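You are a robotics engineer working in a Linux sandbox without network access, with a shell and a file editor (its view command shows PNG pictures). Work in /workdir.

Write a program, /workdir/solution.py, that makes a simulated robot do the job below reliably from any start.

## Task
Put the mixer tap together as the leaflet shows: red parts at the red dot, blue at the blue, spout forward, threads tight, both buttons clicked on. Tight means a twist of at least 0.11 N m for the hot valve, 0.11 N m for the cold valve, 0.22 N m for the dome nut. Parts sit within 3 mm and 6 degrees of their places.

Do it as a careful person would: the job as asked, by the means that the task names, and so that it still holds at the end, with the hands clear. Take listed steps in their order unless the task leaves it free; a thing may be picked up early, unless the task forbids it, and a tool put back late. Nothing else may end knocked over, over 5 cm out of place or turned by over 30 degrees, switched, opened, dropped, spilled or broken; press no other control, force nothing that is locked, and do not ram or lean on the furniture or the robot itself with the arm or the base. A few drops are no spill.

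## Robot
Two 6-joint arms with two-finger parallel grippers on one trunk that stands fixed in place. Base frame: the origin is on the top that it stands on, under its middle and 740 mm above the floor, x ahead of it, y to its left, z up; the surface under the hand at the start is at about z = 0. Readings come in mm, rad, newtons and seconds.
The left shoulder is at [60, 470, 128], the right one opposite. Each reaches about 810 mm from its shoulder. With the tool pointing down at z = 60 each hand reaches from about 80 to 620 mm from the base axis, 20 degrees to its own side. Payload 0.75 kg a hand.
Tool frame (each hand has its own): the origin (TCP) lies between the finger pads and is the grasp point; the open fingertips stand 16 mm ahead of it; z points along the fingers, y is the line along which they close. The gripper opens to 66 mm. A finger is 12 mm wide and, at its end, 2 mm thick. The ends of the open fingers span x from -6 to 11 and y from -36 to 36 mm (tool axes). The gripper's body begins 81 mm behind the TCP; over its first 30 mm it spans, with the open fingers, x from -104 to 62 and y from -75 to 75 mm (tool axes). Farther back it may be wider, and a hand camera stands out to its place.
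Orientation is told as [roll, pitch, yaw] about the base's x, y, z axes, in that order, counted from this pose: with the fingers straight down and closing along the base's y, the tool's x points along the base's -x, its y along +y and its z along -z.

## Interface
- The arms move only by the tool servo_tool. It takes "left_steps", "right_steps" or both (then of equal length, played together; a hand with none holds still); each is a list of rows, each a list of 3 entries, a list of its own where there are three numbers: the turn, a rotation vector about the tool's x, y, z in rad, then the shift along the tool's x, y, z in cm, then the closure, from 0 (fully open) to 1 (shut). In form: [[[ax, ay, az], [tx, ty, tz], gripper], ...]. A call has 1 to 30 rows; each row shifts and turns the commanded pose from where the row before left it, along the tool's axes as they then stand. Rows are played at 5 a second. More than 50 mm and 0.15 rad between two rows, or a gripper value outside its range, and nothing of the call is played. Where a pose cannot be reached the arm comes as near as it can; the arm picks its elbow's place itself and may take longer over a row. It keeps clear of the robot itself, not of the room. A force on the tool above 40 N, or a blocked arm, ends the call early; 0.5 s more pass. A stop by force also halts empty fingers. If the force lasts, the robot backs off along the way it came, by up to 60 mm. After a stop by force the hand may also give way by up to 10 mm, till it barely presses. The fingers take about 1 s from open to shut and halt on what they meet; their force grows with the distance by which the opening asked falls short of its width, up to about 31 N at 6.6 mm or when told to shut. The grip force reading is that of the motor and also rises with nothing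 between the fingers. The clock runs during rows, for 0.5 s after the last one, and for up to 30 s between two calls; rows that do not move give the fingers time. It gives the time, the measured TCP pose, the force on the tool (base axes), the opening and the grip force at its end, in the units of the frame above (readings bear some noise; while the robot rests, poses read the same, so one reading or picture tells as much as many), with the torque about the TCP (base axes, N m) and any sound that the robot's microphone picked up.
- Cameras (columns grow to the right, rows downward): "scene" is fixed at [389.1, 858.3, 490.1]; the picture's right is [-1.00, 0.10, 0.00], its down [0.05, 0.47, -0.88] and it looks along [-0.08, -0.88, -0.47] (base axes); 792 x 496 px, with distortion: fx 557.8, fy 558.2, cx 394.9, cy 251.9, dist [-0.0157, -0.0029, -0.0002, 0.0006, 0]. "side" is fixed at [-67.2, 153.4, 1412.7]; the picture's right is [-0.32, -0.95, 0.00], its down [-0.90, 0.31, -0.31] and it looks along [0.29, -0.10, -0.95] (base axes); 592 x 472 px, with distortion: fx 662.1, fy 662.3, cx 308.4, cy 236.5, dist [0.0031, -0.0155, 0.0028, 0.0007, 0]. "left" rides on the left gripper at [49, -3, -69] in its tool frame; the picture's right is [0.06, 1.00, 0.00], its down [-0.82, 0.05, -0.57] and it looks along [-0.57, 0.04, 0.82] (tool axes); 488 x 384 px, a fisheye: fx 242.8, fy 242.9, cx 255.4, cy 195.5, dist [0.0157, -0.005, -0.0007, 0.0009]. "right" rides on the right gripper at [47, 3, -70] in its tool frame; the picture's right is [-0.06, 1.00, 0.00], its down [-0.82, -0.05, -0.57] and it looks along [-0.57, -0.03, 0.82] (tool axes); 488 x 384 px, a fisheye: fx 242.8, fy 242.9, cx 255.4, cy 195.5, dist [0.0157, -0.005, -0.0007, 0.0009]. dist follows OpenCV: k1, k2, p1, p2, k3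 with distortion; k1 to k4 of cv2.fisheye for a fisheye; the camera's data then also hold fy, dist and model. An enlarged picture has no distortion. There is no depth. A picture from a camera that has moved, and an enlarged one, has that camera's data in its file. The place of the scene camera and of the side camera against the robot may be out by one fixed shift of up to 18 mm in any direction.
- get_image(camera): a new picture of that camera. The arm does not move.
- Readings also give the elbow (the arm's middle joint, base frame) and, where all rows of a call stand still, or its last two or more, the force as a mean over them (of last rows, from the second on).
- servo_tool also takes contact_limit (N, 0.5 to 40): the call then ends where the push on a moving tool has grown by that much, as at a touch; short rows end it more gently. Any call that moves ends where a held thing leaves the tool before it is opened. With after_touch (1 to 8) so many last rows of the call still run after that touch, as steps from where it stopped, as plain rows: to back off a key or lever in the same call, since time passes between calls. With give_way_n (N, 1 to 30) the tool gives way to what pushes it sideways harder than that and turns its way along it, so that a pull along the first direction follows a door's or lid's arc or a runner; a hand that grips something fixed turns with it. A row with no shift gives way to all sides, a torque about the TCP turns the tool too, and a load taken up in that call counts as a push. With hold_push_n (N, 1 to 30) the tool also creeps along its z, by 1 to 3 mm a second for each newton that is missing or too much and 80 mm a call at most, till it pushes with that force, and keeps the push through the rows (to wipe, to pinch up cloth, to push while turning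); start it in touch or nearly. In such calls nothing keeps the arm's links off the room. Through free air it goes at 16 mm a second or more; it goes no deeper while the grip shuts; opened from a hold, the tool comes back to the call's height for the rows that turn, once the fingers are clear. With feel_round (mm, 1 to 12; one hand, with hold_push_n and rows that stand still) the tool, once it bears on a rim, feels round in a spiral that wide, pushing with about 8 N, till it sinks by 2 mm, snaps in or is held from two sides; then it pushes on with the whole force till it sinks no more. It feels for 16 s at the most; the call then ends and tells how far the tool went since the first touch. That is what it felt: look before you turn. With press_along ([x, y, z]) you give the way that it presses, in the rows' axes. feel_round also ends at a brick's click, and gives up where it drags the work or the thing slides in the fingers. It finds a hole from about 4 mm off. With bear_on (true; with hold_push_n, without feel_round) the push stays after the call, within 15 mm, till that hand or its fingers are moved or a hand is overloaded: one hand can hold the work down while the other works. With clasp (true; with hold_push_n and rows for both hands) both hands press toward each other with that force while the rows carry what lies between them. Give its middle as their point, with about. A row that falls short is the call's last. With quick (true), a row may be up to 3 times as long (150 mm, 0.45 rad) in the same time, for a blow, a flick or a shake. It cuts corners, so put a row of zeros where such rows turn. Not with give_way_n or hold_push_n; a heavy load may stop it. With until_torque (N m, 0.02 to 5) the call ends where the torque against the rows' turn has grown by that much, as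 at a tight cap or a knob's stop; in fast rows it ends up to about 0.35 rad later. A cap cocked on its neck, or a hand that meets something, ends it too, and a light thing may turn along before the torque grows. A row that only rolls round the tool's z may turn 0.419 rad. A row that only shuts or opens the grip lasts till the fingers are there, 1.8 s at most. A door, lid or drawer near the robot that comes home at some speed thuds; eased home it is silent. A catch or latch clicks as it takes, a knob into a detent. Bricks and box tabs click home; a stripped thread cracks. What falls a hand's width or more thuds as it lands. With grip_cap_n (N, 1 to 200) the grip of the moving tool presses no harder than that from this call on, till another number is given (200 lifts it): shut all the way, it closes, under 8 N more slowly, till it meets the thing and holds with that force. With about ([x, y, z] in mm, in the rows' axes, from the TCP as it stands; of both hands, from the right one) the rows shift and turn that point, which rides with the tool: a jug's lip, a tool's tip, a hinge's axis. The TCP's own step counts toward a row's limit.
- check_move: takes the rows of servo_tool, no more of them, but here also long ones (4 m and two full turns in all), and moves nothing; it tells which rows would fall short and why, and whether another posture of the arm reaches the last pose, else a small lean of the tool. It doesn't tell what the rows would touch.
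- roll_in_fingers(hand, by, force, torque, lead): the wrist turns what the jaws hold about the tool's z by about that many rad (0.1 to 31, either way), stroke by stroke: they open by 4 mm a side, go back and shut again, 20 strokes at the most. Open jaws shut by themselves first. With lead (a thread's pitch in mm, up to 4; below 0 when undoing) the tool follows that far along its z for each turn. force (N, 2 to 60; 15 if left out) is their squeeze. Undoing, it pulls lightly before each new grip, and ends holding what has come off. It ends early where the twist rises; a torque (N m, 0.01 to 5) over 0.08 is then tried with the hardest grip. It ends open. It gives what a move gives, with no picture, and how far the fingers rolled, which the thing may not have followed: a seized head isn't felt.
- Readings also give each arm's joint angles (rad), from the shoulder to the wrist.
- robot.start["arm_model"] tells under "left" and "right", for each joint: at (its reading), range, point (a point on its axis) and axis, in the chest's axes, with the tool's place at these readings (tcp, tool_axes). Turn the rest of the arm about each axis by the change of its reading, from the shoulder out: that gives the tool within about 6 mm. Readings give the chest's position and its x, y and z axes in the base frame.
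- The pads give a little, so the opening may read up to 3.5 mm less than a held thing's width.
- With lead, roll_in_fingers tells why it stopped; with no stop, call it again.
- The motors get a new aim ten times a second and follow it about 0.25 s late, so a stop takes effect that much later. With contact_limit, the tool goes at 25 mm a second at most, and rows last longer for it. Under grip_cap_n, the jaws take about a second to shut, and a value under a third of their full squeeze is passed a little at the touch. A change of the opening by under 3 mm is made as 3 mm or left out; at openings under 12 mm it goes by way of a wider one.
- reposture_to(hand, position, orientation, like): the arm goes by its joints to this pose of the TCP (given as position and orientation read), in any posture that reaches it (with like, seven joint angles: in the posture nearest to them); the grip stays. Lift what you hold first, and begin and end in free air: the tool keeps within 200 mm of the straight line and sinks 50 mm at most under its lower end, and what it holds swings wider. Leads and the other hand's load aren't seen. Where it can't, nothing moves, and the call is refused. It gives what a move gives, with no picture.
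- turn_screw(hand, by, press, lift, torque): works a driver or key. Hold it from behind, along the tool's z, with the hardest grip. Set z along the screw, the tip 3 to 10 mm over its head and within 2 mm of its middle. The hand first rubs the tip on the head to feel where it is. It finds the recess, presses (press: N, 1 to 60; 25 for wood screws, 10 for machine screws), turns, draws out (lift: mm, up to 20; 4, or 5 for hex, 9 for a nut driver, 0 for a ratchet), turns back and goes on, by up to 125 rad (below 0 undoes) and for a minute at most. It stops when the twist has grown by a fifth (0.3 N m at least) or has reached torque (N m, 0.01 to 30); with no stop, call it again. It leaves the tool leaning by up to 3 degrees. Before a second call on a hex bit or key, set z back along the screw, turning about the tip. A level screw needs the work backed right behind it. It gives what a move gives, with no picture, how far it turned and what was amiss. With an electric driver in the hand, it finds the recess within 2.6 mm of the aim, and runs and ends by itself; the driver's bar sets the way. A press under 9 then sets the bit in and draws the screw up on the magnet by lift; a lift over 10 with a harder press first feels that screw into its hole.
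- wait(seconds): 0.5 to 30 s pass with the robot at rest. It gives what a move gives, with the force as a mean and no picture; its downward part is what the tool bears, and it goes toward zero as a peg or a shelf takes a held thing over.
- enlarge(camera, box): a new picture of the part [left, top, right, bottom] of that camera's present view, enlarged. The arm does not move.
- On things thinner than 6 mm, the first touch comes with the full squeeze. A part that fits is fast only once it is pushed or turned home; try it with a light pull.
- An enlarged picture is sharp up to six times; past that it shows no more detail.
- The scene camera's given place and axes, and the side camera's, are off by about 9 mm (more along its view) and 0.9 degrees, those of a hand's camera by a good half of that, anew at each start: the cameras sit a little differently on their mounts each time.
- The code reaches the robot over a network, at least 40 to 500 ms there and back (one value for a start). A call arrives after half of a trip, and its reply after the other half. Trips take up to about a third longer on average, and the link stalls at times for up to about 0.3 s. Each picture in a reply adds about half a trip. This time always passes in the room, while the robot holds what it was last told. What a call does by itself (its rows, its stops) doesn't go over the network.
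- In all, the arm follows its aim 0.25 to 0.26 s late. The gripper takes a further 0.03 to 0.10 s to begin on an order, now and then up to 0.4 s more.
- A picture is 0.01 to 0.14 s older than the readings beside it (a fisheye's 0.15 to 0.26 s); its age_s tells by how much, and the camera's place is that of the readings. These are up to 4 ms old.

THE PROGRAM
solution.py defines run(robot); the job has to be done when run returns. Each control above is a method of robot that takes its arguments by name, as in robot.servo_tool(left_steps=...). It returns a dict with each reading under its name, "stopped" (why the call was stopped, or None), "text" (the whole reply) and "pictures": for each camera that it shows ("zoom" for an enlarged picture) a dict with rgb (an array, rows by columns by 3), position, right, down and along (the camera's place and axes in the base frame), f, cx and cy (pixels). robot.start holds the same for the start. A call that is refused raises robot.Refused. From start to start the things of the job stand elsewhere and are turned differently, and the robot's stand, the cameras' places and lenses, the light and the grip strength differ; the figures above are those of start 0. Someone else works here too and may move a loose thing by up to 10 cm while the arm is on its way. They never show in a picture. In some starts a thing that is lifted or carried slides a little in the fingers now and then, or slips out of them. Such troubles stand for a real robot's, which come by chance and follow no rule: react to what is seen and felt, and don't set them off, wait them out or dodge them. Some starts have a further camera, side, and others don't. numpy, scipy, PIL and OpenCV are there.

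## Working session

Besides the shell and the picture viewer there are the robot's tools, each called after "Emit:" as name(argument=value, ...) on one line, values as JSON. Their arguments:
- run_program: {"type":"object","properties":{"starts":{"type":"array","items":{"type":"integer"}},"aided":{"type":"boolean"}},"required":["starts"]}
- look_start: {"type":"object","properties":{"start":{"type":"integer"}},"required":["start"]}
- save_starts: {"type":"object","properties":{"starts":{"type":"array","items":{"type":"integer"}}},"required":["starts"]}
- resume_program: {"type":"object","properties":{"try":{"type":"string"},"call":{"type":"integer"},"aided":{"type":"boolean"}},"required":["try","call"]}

Start 0 reads:
time_s: 0.0
left_position: [277.4, 79.2, 278.1]
left_orientation: [0.014, 0.007, -0.005]
left_force: [-1.2, 1.0, -0.1]
left_ft_torque: [0.0, -0.01, -0.03]
left_width: 65.9
left_grip_force: 0.1
left_joint angles: [1.063, 0.375, 0.0, 0.881, 0.0, 1.901, 1.058]
left_elbow: [140.2, 325.1, 385.0]
right_position: [325.2, -136.3, 267.3]
right_orientation: [-0.012, 0.009, 0.005]
right_force: [0.2, 0.7, -0.1]
right_ft_torque: [-0.01, -0.02, -0.02]
right_width: 65.9
right_grip_force: 0.0
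right_joint angles: [0.899, 0.267, 0.0, 1.084, 0.0, 1.806, 0.894]
right_elbow: [145.0, -363.0, 401.9]
chest position: [0.1, -0.1, 127.9]
chest axes: [[1.0, 0.0, 0.0], [0.0, 1.0, 0.0], [0.0, 0.0, 1.0]]
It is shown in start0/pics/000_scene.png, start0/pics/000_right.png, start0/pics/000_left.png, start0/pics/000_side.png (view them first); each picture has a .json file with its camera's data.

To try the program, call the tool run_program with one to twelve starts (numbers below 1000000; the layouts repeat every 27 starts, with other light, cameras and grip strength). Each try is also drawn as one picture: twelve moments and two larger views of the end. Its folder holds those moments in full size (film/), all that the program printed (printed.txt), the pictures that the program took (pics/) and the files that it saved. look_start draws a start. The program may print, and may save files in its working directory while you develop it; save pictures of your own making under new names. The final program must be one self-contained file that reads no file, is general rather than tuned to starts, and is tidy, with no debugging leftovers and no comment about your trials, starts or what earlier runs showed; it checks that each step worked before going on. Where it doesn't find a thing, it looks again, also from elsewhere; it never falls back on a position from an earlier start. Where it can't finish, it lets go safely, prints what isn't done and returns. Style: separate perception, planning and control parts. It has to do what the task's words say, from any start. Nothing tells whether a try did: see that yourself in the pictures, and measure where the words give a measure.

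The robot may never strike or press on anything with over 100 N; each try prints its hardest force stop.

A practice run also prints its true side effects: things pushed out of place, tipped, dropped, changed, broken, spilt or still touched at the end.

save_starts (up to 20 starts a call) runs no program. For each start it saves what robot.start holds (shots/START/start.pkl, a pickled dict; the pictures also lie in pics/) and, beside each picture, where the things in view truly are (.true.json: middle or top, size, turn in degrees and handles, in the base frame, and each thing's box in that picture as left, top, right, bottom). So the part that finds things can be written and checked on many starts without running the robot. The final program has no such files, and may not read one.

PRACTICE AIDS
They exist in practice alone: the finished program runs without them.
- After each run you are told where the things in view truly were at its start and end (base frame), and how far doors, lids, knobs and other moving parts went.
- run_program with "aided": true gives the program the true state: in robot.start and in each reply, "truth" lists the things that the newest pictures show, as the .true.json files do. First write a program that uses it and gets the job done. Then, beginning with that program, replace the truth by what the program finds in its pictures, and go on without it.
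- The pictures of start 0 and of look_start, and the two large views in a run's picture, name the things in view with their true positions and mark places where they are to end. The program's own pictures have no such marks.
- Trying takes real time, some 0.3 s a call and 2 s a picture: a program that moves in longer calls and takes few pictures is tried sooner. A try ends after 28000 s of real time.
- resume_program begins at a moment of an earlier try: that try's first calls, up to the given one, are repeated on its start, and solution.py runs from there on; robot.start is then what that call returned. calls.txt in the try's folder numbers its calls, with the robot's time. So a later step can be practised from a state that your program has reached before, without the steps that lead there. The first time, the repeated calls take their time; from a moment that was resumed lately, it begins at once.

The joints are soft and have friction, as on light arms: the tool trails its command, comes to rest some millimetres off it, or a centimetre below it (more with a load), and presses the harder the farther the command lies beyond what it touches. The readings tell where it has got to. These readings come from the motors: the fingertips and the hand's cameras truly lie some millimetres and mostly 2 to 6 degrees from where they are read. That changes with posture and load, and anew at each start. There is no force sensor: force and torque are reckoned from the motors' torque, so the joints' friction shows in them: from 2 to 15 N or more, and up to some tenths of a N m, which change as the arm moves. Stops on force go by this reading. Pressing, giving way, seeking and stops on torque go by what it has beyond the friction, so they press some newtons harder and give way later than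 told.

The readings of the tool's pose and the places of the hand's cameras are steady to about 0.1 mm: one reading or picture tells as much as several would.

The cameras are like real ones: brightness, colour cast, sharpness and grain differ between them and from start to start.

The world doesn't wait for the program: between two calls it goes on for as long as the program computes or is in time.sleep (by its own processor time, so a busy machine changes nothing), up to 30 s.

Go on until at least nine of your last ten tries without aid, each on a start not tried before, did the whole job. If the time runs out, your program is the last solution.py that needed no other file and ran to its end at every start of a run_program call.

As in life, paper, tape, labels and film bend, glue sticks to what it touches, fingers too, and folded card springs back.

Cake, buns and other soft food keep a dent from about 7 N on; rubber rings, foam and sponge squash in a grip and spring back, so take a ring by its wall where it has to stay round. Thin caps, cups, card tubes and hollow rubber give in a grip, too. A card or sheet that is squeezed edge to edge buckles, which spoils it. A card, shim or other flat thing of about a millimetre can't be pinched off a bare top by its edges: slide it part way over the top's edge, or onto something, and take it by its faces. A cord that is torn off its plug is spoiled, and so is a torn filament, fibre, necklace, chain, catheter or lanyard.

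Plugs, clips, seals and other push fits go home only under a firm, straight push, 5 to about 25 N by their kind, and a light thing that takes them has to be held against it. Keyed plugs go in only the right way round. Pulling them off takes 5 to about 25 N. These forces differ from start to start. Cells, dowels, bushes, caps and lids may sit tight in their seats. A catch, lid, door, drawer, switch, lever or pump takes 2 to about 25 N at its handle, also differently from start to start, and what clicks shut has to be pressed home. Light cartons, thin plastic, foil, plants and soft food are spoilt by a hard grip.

```bash
cd /workdir; ls -laR . | head -50; for f in start0/pics/*.json; do echo $f; cat $f; echo; done; nproc; free -g; python3 -V
```

```text
.:
total 16
drwxr-xr-x  4 agent agent 4096 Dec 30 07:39 .
drwxr-xr-x 22 root  root  4096 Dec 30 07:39 ..
drwxr-xr-x  2 agent agent 4096 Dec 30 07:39 pics
drwxr-xr-x  3 agent agent 4096 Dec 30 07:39 start0

./pics:
total 8
drwxr-xr-x 2 agent agent 4096 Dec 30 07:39 .
drwxr-xr-x 4 agent agent 4096 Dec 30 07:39 ..

./start0:
total 12
drwxr-xr-x 3 agent agent 4096 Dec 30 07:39 .
drwxr-xr-x 4 agent agent 4096 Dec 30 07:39 ..
drwxr-xr-x 2 agent agent 4096 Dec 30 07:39 pics

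./start0/pics:
total 1592
drwxr-xr-x 2 agent agent   4096 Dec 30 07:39 .
drwxr-xr-x 3 agent agent   4096 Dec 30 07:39 ..
-rw-r--r-- 1 agent agent    266 Jan  1  1970 000_left.json
-rw-r--r-- 1 agent agent 300333 Jan  1  1970 000_left.png
-rw-r--r-- 1 agent agent    273 Jan  1  1970 000_right.json
-rw-r--r-- 1 agent agent 320671 Jan  1  1970 000_right.png
-rw-r--r-- 1 agent agent    272 Jan  1  1970 000_scene.json
-rw-r--r-- 1 agent agent 507280 Jan  1  1970 000_scene.png
-rw-r--r-- 1 agent agent    272 Jan  1  1970 000_side.json
-rw-r--r-- 1 agent agent 470485 Jan  1  1970 000_side.png
start0/pics/000_left.json
{"position": [228.7, 75.5, 347.9], "right": [-0.054, 0.9984, 0.0163], "down": [0.8209, 0.035, 0.57], "along": [0.5685, 0.0441, -0.8215], "f": 242.8, "cx": 255.4, "cy": 195.5, "fy": 242.9, "dist": [0.0157, -0.005, -0.0007, 0.0009], "model": "fisheye", "age_s": 0.217}
start0/pics/000_right.json
{"position": [278.0, -132.9, 337.6], "right": [0.056, 0.9983, -0.0109], "down": [0.8222, -0.0399, 0.5678], "along": [0.5665, -0.0408, -0.8231], "f": 242.8, "cx": 255.4, "cy": 195.5, "fy": 242.9, "dist": [0.0157, -0.005, -0.0007, 0.0009], "model": "fisheye", "age_s": 0.169}
start0/pics/000_scene.json
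{"position": [389.1, 858.3, 490.1], "right": [-0.9954, 0.0955, 0.0], "down": [0.0452, 0.4718, -0.8805], "along": [-0.0841, -0.8765, -0.474], "f": 557.8, "cx": 394.9, "cy": 251.9, "fy": 558.2, "dist": [-0.0157, -0.0029, -0.0002, 0.0006, 0], "model": "radial", "age_s": 0.1}
start0/pics/000_side.json
{"position": [-67.2, 153.4, 1412.7], "right": [-0.3214, -0.9469, 0.0], "down": [-0.9015, 0.306, -0.306], "along": [0.2898, -0.0983, -0.952], "f": 662.1, "cx": 308.4, "cy": 236.5, "fy": 662.3, "dist": [0.0031, -0.0155, 0.0028, 0.0007, 0], "model": "radial", "age_s": 0.109}
2
               total        used        free      shared  buff/cache   available
Mem:               3           0           3           0           0           3
Swap:              0           0           0
Python 3.13.15
```

View /workdir/start0/pics/000_scene.png

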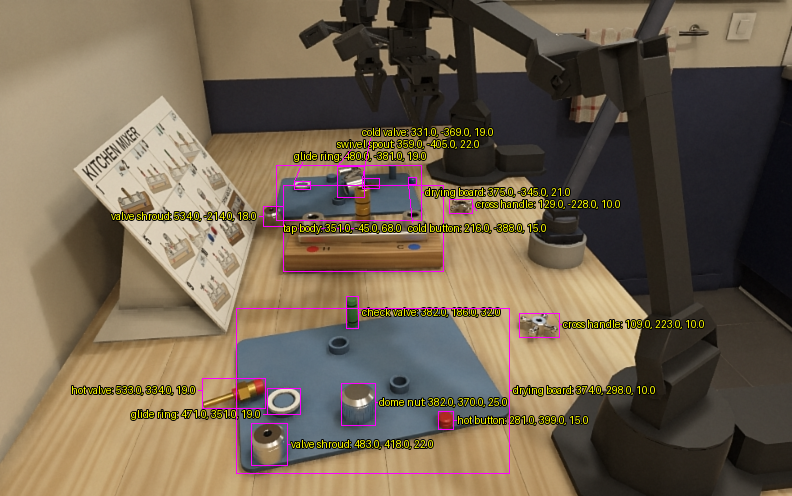

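View /workdir/start0/pics/000_right.png

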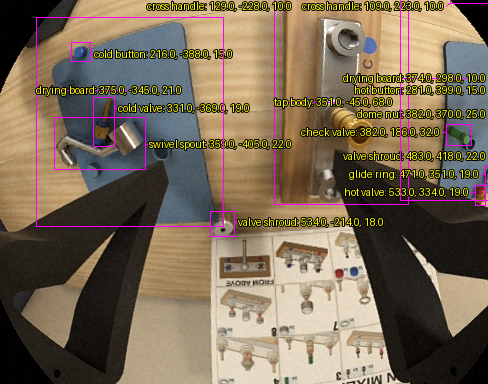

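View /workdir/start0/pics/000_left.png

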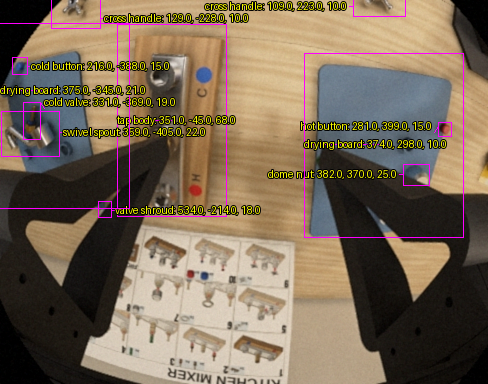

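View /workdir/start0/pics/000_side.png

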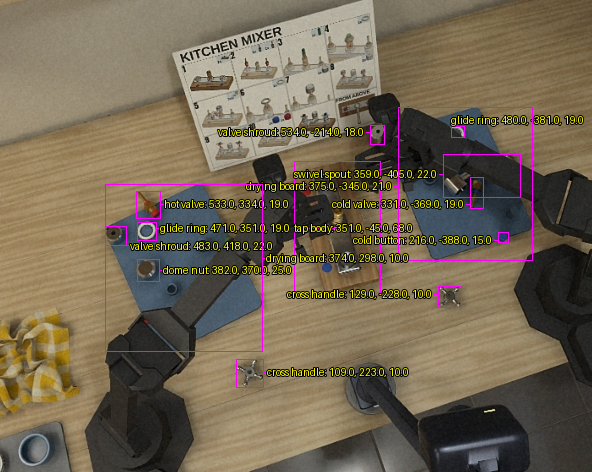

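Emit:
save_starts(starts=[0,1,2,3,4,5,6,7,8,9,10,11,12,13,14,15,16,17,18,19])

```text
shots/0: start.pkl, pics/000_scene.true.json, pics/000_right.true.json, pics/000_left.true.json, pics/000_side.true.json
shots/1: start.pkl, pics/000_scene.true.json, pics/000_right.true.json, pics/000_left.true.json, pics/000_side.true.json
shots/2: start.pkl, pics/000_scene.true.json, pics/000_right.true.json, pics/000_left.true.json, pics/000_side.true.json
shots/3: start.pkl, pics/000_scene.true.json, pics/000_right.true.json, pics/000_left.true.json, pics/000_side.true.json
shots/4: start.pkl, pics/000_scene.true.json, pics/000_right.true.json, pics/000_left.true.json, pics/000_side.true.json
shots/5: start.pkl, pics/000_scene.true.json, pics/000_right.true.json, pics/000_left.true.json, pics/000_side.true.json
shots/6: start.pkl, pics/000_scene.true.json, pics/000_right.true.json, pics/000_left.true.json, pics/000_side.true.json
shots/7: start.pkl, pics/000_scene.true.json, pics/000_right.true.json, pics/000_left.true.json, pics/000_side.true.json
shots/8: start.pkl, pics/000_scene.true.json, pics/000_right.true.json, pics/000_left.true.json, pics/000_side.true.json
shots/9: start.pkl, pics/000_scene.true.json, pics/000_right.true.json, pics/000_left.true.json, pics/000_side.true.json
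shots/10: start.pkl, pics/000_scene.true.json, pics/000_right.true.json, pics/000_left.true.json, pics/000_side.true.json
shots/11: start.pkl, pics/000_scene.true.json, pics/000_right.true.json, pics/000_left.true.json, pics/000_side.true.json
shots/12: start.pkl, pics/000_scene.true.json, pics/000_right.true.json, pics/000_left.true.json, pics/000_side.true.json
shots/13: start.pkl, pics/000_scene.true.json, pics/000_right.true.json, pics/000_left.true.json, pics/000_side.true.json
shots/14: start.pkl, pics/000_scene.true.json, pics/000_right.true.json, pics/000_left.true.json, pics/000_side.true.json
shots/15: start.pkl, pics/000_scene.true.json, pics/000_right.true.json, pics/000_left.true.json, pics/000_side.true.json
shots/16: start.pkl, pics/000_scene.true.json, pics/000_right.true.json, pics/000_left.true.json, pics/000_side.true.json
shots/17: start.pkl, pics/000_scene.true.json, pics/000_right.true.json, pics/000_left.true.json, pics/000_side.true.json
shots/18: start.pkl, pics/000_scene.true.json, pics/000_right.true.json, pics/000_left.true.json, pics/000_side.true.json
shots/19: start.pkl, pics/000_scene.true.json, pics/000_right.true.json, pics/000_left.true.json, pics/000_side.true.json
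```

Emit:
save_starts(starts=[20,21,22,23,24,25,26])

```text
shots/20: start.pkl, pics/000_scene.true.json, pics/000_right.true.json, pics/000_left.true.json, pics/000_side.true.json
shots/21: start.pkl, pics/000_scene.true.json, pics/000_right.true.json, pics/000_left.true.json, pics/000_side.true.json
shots/22: start.pkl, pics/000_scene.true.json, pics/000_right.true.json, pics/000_left.true.json, pics/000_side.true.json
shots/23: start.pkl, pics/000_scene.true.json, pics/000_right.true.json, pics/000_left.true.json, pics/000_side.true.json
shots/24: start.pkl, pics/000_scene.true.json, pics/000_right.true.json, pics/000_left.true.json, pics/000_side.true.json
shots/25: start.pkl, pics/000_scene.true.json, pics/000_right.true.json, pics/000_left.true.json, pics/000_side.true.json
shots/26: start.pkl, pics/000_scene.true.json, pics/000_right.true.json, pics/000_left.true.json, pics/000_side.true.json
```

```bash
cd /workdir; ls shots/0 shots/0/pics; cat shots/0/pics/000_scene.true.json; echo; python3 -c "
import pickle
d=pickle.load(open('shots/0/start.pkl','rb'))
for k,v in d.items():
    if k=='pictures':
        for c,p in v.items(): print(c,{a:(b if a!='rgb' else b.shape) for a,b in p.items()})
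    else: print(k,':',v)
"; pip list 2>/dev/null; which gcc g++ cc
```

```text
shots/0:
pics
start.pkl

shots/0/pics:
000_left.json
000_left.png
000_left.true.json
000_right.json
000_right.png
000_right.true.json
000_scene.json
000_scene.png
000_scene.true.json
000_side.json
000_side.png
000_side.true.json
{"time_s": 0.0, "things": [{"name": "tap body", "centre": [351.0, -45.0, 68.0], "size": [280.0, 120.0, 135.0], "yaw": 176.0, "tilt": 0, "foot_top_z": [0.0, 135.0], "box": [283, 185, 443, 271]}, {"name": "valve shroud", "centre": [483.0, 418.0, 22.0], "size": [38.0, 38.0, 27.0], "yaw": 69.0, "tilt": 0, "foot_top_z": [8.0, 35.0], "box": [251, 423, 287, 465]}, {"name": "cross handle", "centre": [109.0, 223.0, 10.0], "size": [59.0, 59.0, 20.0], "yaw": 141.0, "tilt": 0, "foot_top_z": [0.0, 20.0], "box": [519, 313, 559, 337]}, {"name": "glide ring", "centre": [471.0, 351.0, 19.0], "size": [40.0, 40.0, 5.0], "yaw": -81.0, "tilt": 0, "foot_top_z": [16.0, 21.0], "box": [267, 388, 300, 414]}, {"name": "valve shroud", "centre": [534.0, -214.0, 18.0], "size": [38.0, 38.0, 27.0], "yaw": 171.0, "tilt": 15, "foot_top_z": [-1.0, 37.0], "box": [263, 206, 283, 226]}, {"name": "cross handle", "centre": [129.0, -228.0, 10.0], "size": [59.0, 59.0, 20.0], "yaw": 26.0, "tilt": 0, "foot_top_z": [0.0, 20.0], "box": [449, 199, 472, 213]}, {"name": "glide ring", "centre": [480.0, -381.0, 19.0], "size": [40.0, 40.0, 5.0], "yaw": -90.0, "tilt": 0, "foot_top_z": [16.0, 21.0], "box": [294, 181, 310, 189]}, {"name": "check valve", "centre": [382.0, 186.0, 32.0], "size": [16.0, 16.0, 47.0], "yaw": -9.0, "tilt": 0, "foot_top_z": [8.0, 55.0], "box": [346, 296, 358, 328]}, {"name": "swivel spout", "centre": [359.0, -405.0, 22.0], "size": [40.0, 182.0, 86.0], "yaw": -41.0, "tilt": 86, "foot_top_z": [-13.0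, 57.0], "box": [337, 166, 364, 197]}, {"name": "hot valve", "centre": [533.0, 334.0, 19.0], "size": [22.0, 25.0, 74.0], "yaw": -159.0, "tilt": 90, "foot_top_z": [8.0, 30.0], "box": [202, 378, 265, 408]}, {"name": "hot button", "centre": [281.0, 399.0, 15.0], "size": [18.0, 18.0, 13.0], "yaw": 45.0, "tilt": 0, "foot_top_z": [8.0, 21.0], "box": [438, 411, 453, 429]}, {"name": "cold valve", "centre": [331.0, -369.0, 19.0], "size": [22.0, 25.0, 74.0], "yaw": -36.0, "tilt": 90, "foot_top_z": [8.0, 30.0], "box": [362, 178, 379, 188]}, {"name": "cold button", "centre": [216.0, -388.0, 15.0], "size": [18.0, 18.0, 13.0], "yaw": 83.0, "tilt": 0, "foot_top_z": [8.0, 21.0], "box": [408, 177, 416, 184]}, {"name": "dome nut", "centre": [382.0, 370.0, 25.0], "size": [40.0, 40.0, 34.0], "yaw": 47.0, "tilt": 0, "foot_top_z": [8.0, 42.0], "box": [341, 383, 375, 425]}, {"name": "drying board", "centre": [375.0, -345.0, 21.0], "size": [240.0, 320.0, 42.0], "yaw": -90.0, "tilt": 0, "foot_top_z": [0.0, 42.0], "box": [276, 165, 421, 220]}, {"name": "drying board", "centre": [374.0, 298.0, 10.0], "size": [240.0, 320.0, 20.0], "yaw": -81.0, "tilt": 0, "foot_top_z": [0.0, 20.0], "box": [236, 308, 509, 473]}]}
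stopped : None
text : time_s: 0.0
left_position: [277.4, 79.2, 278.1]
left_orientation: [0.014, 0.007, -0.005]
left_force: [-1.2, 1.0, -0.1]
left_ft_torque: [0.0, -0.01, -0.03]
left_width: 65.9
left_grip_force: 0.1
left_joint angles: [1.063, 0.375, 0.0, 0.881, 0.0, 1.901, 1.058]
left_elbow: [140.2, 325.1, 385.0]
right_position: [325.2, -136.3, 267.3]
right_orientation: [-0.012, 0.009, 0.005]
right_force: [0.2, 0.7, -0.1]
right_ft_torque: [-0.01, -0.02, -0.02]
right_width: 65.9
right_grip_force: 0.0
right_joint angles: [0.899, 0.267, 0.0, 1.084, 0.0, 1.806, 0.894]
right_elbow: [145.0, -363.0, 401.9]
chest position: [0.1, -0.1, 127.9]
chest axes: [[1.0, 0.0, 0.0], [0.0, 1.0, 0.0], [0.0, 0.0, 1.0]]
time_s : 0.0
left_position : [277.4, 79.2, 278.1]
left_orientation : [0.014, 0.007, -0.005]
left_force : [-1.2, 1.0, -0.1]
left_ft_torque : [0.0, -0.01, -0.03]
left_width : 65.9
left_grip_force : 0.1
left_joint angles : [1.063, 0.375, 0.0, 0.881, 0.0, 1.901, 1.058]
left_elbow : [140.2, 325.1, 385.0]
right_position : [325.2, -136.3, 267.3]
right_orientation : [-0.012, 0.009, 0.005]
right_force : [0.2, 0.7, -0.1]
right_ft_torque : [-0.01, -0.02, -0.02]
right_width : 65.9
right_grip_force : 0.0
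right_joint angles : [0.899, 0.267, 0.0, 1.084, 0.0, 1.806, 0.894]
right_elbow : [145.0, -363.0, 401.9]
chest position : [0.1, -0.1, 127.9]
chest axes : [[1.0, 0.0, 0.0], [0.0, 1.0, 0.0], [0.0, 0.0, 1.0]]
scene {'position': array([389.1, 858.3, 490.1]), 'right': array([-0.9954,  0.0955,  0.    ]), 'down': array([ 0.0452,  0.4718, -0.8805]), 'along': array([-0.0841, -0.8765, -0.474 ]), 'f': 557.8, 'cx': 394.9, 'cy': 251.9, 'fy': 558.2, 'dist': array([-0.0157, -0.0029, -0.0002,  0.0006,  0.    ]), 'model': 'radial', 'age_s': 0.1, 'rgb': (496, 792, 3)}
right {'position': array([ 278. , -132.9,  337.6]), 'right': array([ 0.056 ,  0.9983, -0.0109]), 'down': array([ 0.8222, -0.0399,  0.5678]), 'along': array([ 0.5665, -0.0408, -0.8231]), 'f': 242.8, 'cx': 255.4, 'cy': 195.5, 'fy': 242.9, 'dist': array([ 0.0157, -0.005 , -0.0007,  0.0009]), 'model': 'fisheye', 'age_s': 0.169, 'rgb': (384, 488, 3)}
left {'position': array([228.7,  75.5, 347.9]), 'right': array([-0.054 ,  0.9984,  0.0163]), 'down': array([0.8209, 0.035 , 0.57  ]), 'along': array([ 0.5685,  0.0441, -0.8215]), 'f': 242.8, 'cx': 255.4, 'cy': 195.5, 'fy': 242.9, 'dist': array([ 0.0157, -0.005 , -0.0007,  0.0009]), 'model': 'fisheye', 'age_s': 0.217, 'rgb': (384, 488, 3)}
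side {'position': array([ -67.2,  153.4, 1412.7]), 'right': array([-0.3214, -0.9469,  0.    ]), 'down': array([-0.9015,  0.306 , -0.306 ]), 'along': array([ 0.2898, -0.0983, -0.952 ]), 'f': 662.1, 'cx': 308.4, 'cy': 236.5, 'fy': 662.3, 'dist': array([ 0.0031, -0.0155,  0.0028,  0.0007,  0.    ]), 'model': 'radial', 'age_s': 0.109, 'rgb': (472, 592, 3)}
arm_model : {'left': {'at': [1.06308, 0.37542, 0.0, 0.88157, 0.0, 1.90119, 1.05767], 'range': [[-3.05433, 3.05433], [-1.81514, 1.22173], [0.0, 0.0], [0.03491, 3.10669], [-3.05433, 3.05433], [-1.8326, 2.19911], [-3.05433, 3.05433]], 'point': [[60.0, 470.0, -48.0], [60.0, 470.0, 0.0], [60.0, 470.0, 0.0], [140.4, 325.5, 257.3], [232.9, 159.2, 319.0], [279.2, 76.1, 349.9], [278.3, 77.6, 245.1]], 'axis': [[0.0, 0.0, -1.0], [0.8738, 0.4862, 0.0], [0.0, 0.0, 0.0], [0.8738, 0.4862, 0.0], [-0.4625, 0.8312, -0.3086], [0.8738, 0.4862, 0.0], [0.0081, -0.0146, 0.9999]], 'slides': [False, False, False, False, False, False, False], 'tcp': [277.6, 79.0, 150.1], 'tool_axes': [[-1.0, 0.0045, 0.0074], [0.0047, 0.9999, 0.0145], [-0.0073, 0.0146, -0.9999]]}, 'right': {'at': [0.89919, 0.26669, 0.0, 1.08455, 0.00052, 1.80572, 0.89326], 'range': [[-3.05433, 3.05433], [-1.81514, 1.22173], [0.0, 0.0], [0.03491, 3.10669], [-3.05433, 3.05433], [-1.8326, 2.19911], [-3.05433, 3.05433]], 'point': [[60.0, -470.0, -48.0], [60.0, -470.0, 0.0], [60.0, -470.0, 0.0], [144.9, -363.2, 273.7], [266.4, -210.4, 317.3], [327.1, -133.9, 339.1], [326.1, -135.2, 234.4]], 'axis': [[0.0, 0.0, 1.0], [-0.7828, 0.6223, 0.0], [0.0, 0.0, 0.0], [-0.7828, 0.6223, 0.0], [0.6073, 0.764, 0.2179], [-0.7829, 0.6222, 0.0006], [-0.01, -0.0117, -0.9999]], 'slides': [False, False, False, False, False, False, False], 'tcp': [325.2, -136.3, 139.4], 'tool_axes': [[-0.9999, -0.0053, 0.0093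], [-0.0054, 0.9999, -0.0116], [-0.0092, -0.0117, -0.9999]]}}which: no gcc in (/usr/local/sbin:/usr/local/bin:/usr/sbin:/usr/bin:/sbin:/bin)
which: no g++ in (/usr/local/sbin:/usr/local/bin:/usr/sbin:/usr/bin:/sbin:/bin)
which: no cc in (/usr/local/sbin:/usr/local/bin:/usr/sbin:/usr/bin:/sbin:/bin)
```

```bash
cd /workdir; python3 -c "
import numpy, scipy, PIL, cv2; print(numpy.__version__, scipy.__version__, PIL.__version__, cv2.__version__)
import pkgutil; print(sorted(m.name for m in pkgutil.iter_modules() if 'site-packages' in str(m.module_finder) or 'dist-packages' in str(m.module_finder)))
"; lscpu | head -30
mkdir -p tmp dev; cat > dev/mont.py <<'E'
import sys,cv2,numpy as np
def mont(files,out,cols,scale=1.0,labels=True):
    ims=[]
    for f in files:
        im=cv2.imread(f) if isinstance(f,str) else f
        if im is None: continue
        im=cv2.resize(im,None,fx=scale,fy=scale,interpolation=cv2.INTER_AREA if scale<1 else cv2.INTER_CUBIC)
        if labels and isinstance(f,str): cv2.putText(im,f[-28:],(3,12),0,0.4,(0,255,255),1)
        ims.append(im)
    h=max(i.shape[0] for i in ims); w=max(i.shape[1] for i in ims)
    rows=(len(ims)+cols-1)//cols
    M=np.zeros((rows*h,cols*w,3),np.uint8)
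    for k,im in enumerate(ims):
        r,c=divmod(k,cols); M[r*h:r*h+im.shape[0],c*w:c*w+im.shape[1]]=im
    cv2.imwrite(out,M)
if __name__=='__main__':
    mont(sys.argv[4:],sys.argv[1],int(sys.argv[2]),float(sys.argv[3]))
E
python3 dev/mont.py tmp/m1.png 3 0.8 shots/{0,1,2,3,4,5,6,7,8,9,10,11}/pics/000_scene.png
```

```text
2.3.5 1.16.1 12.3.0 4.12.0
['OpenGL', 'PIL', 'absl', 'etils', 'fsspec', 'glfw', 'importlib_resources', 'mujoco', 'numpy', 'scipy', 'typing_extensions', 'zipp']bash: lscpu: command not found
```

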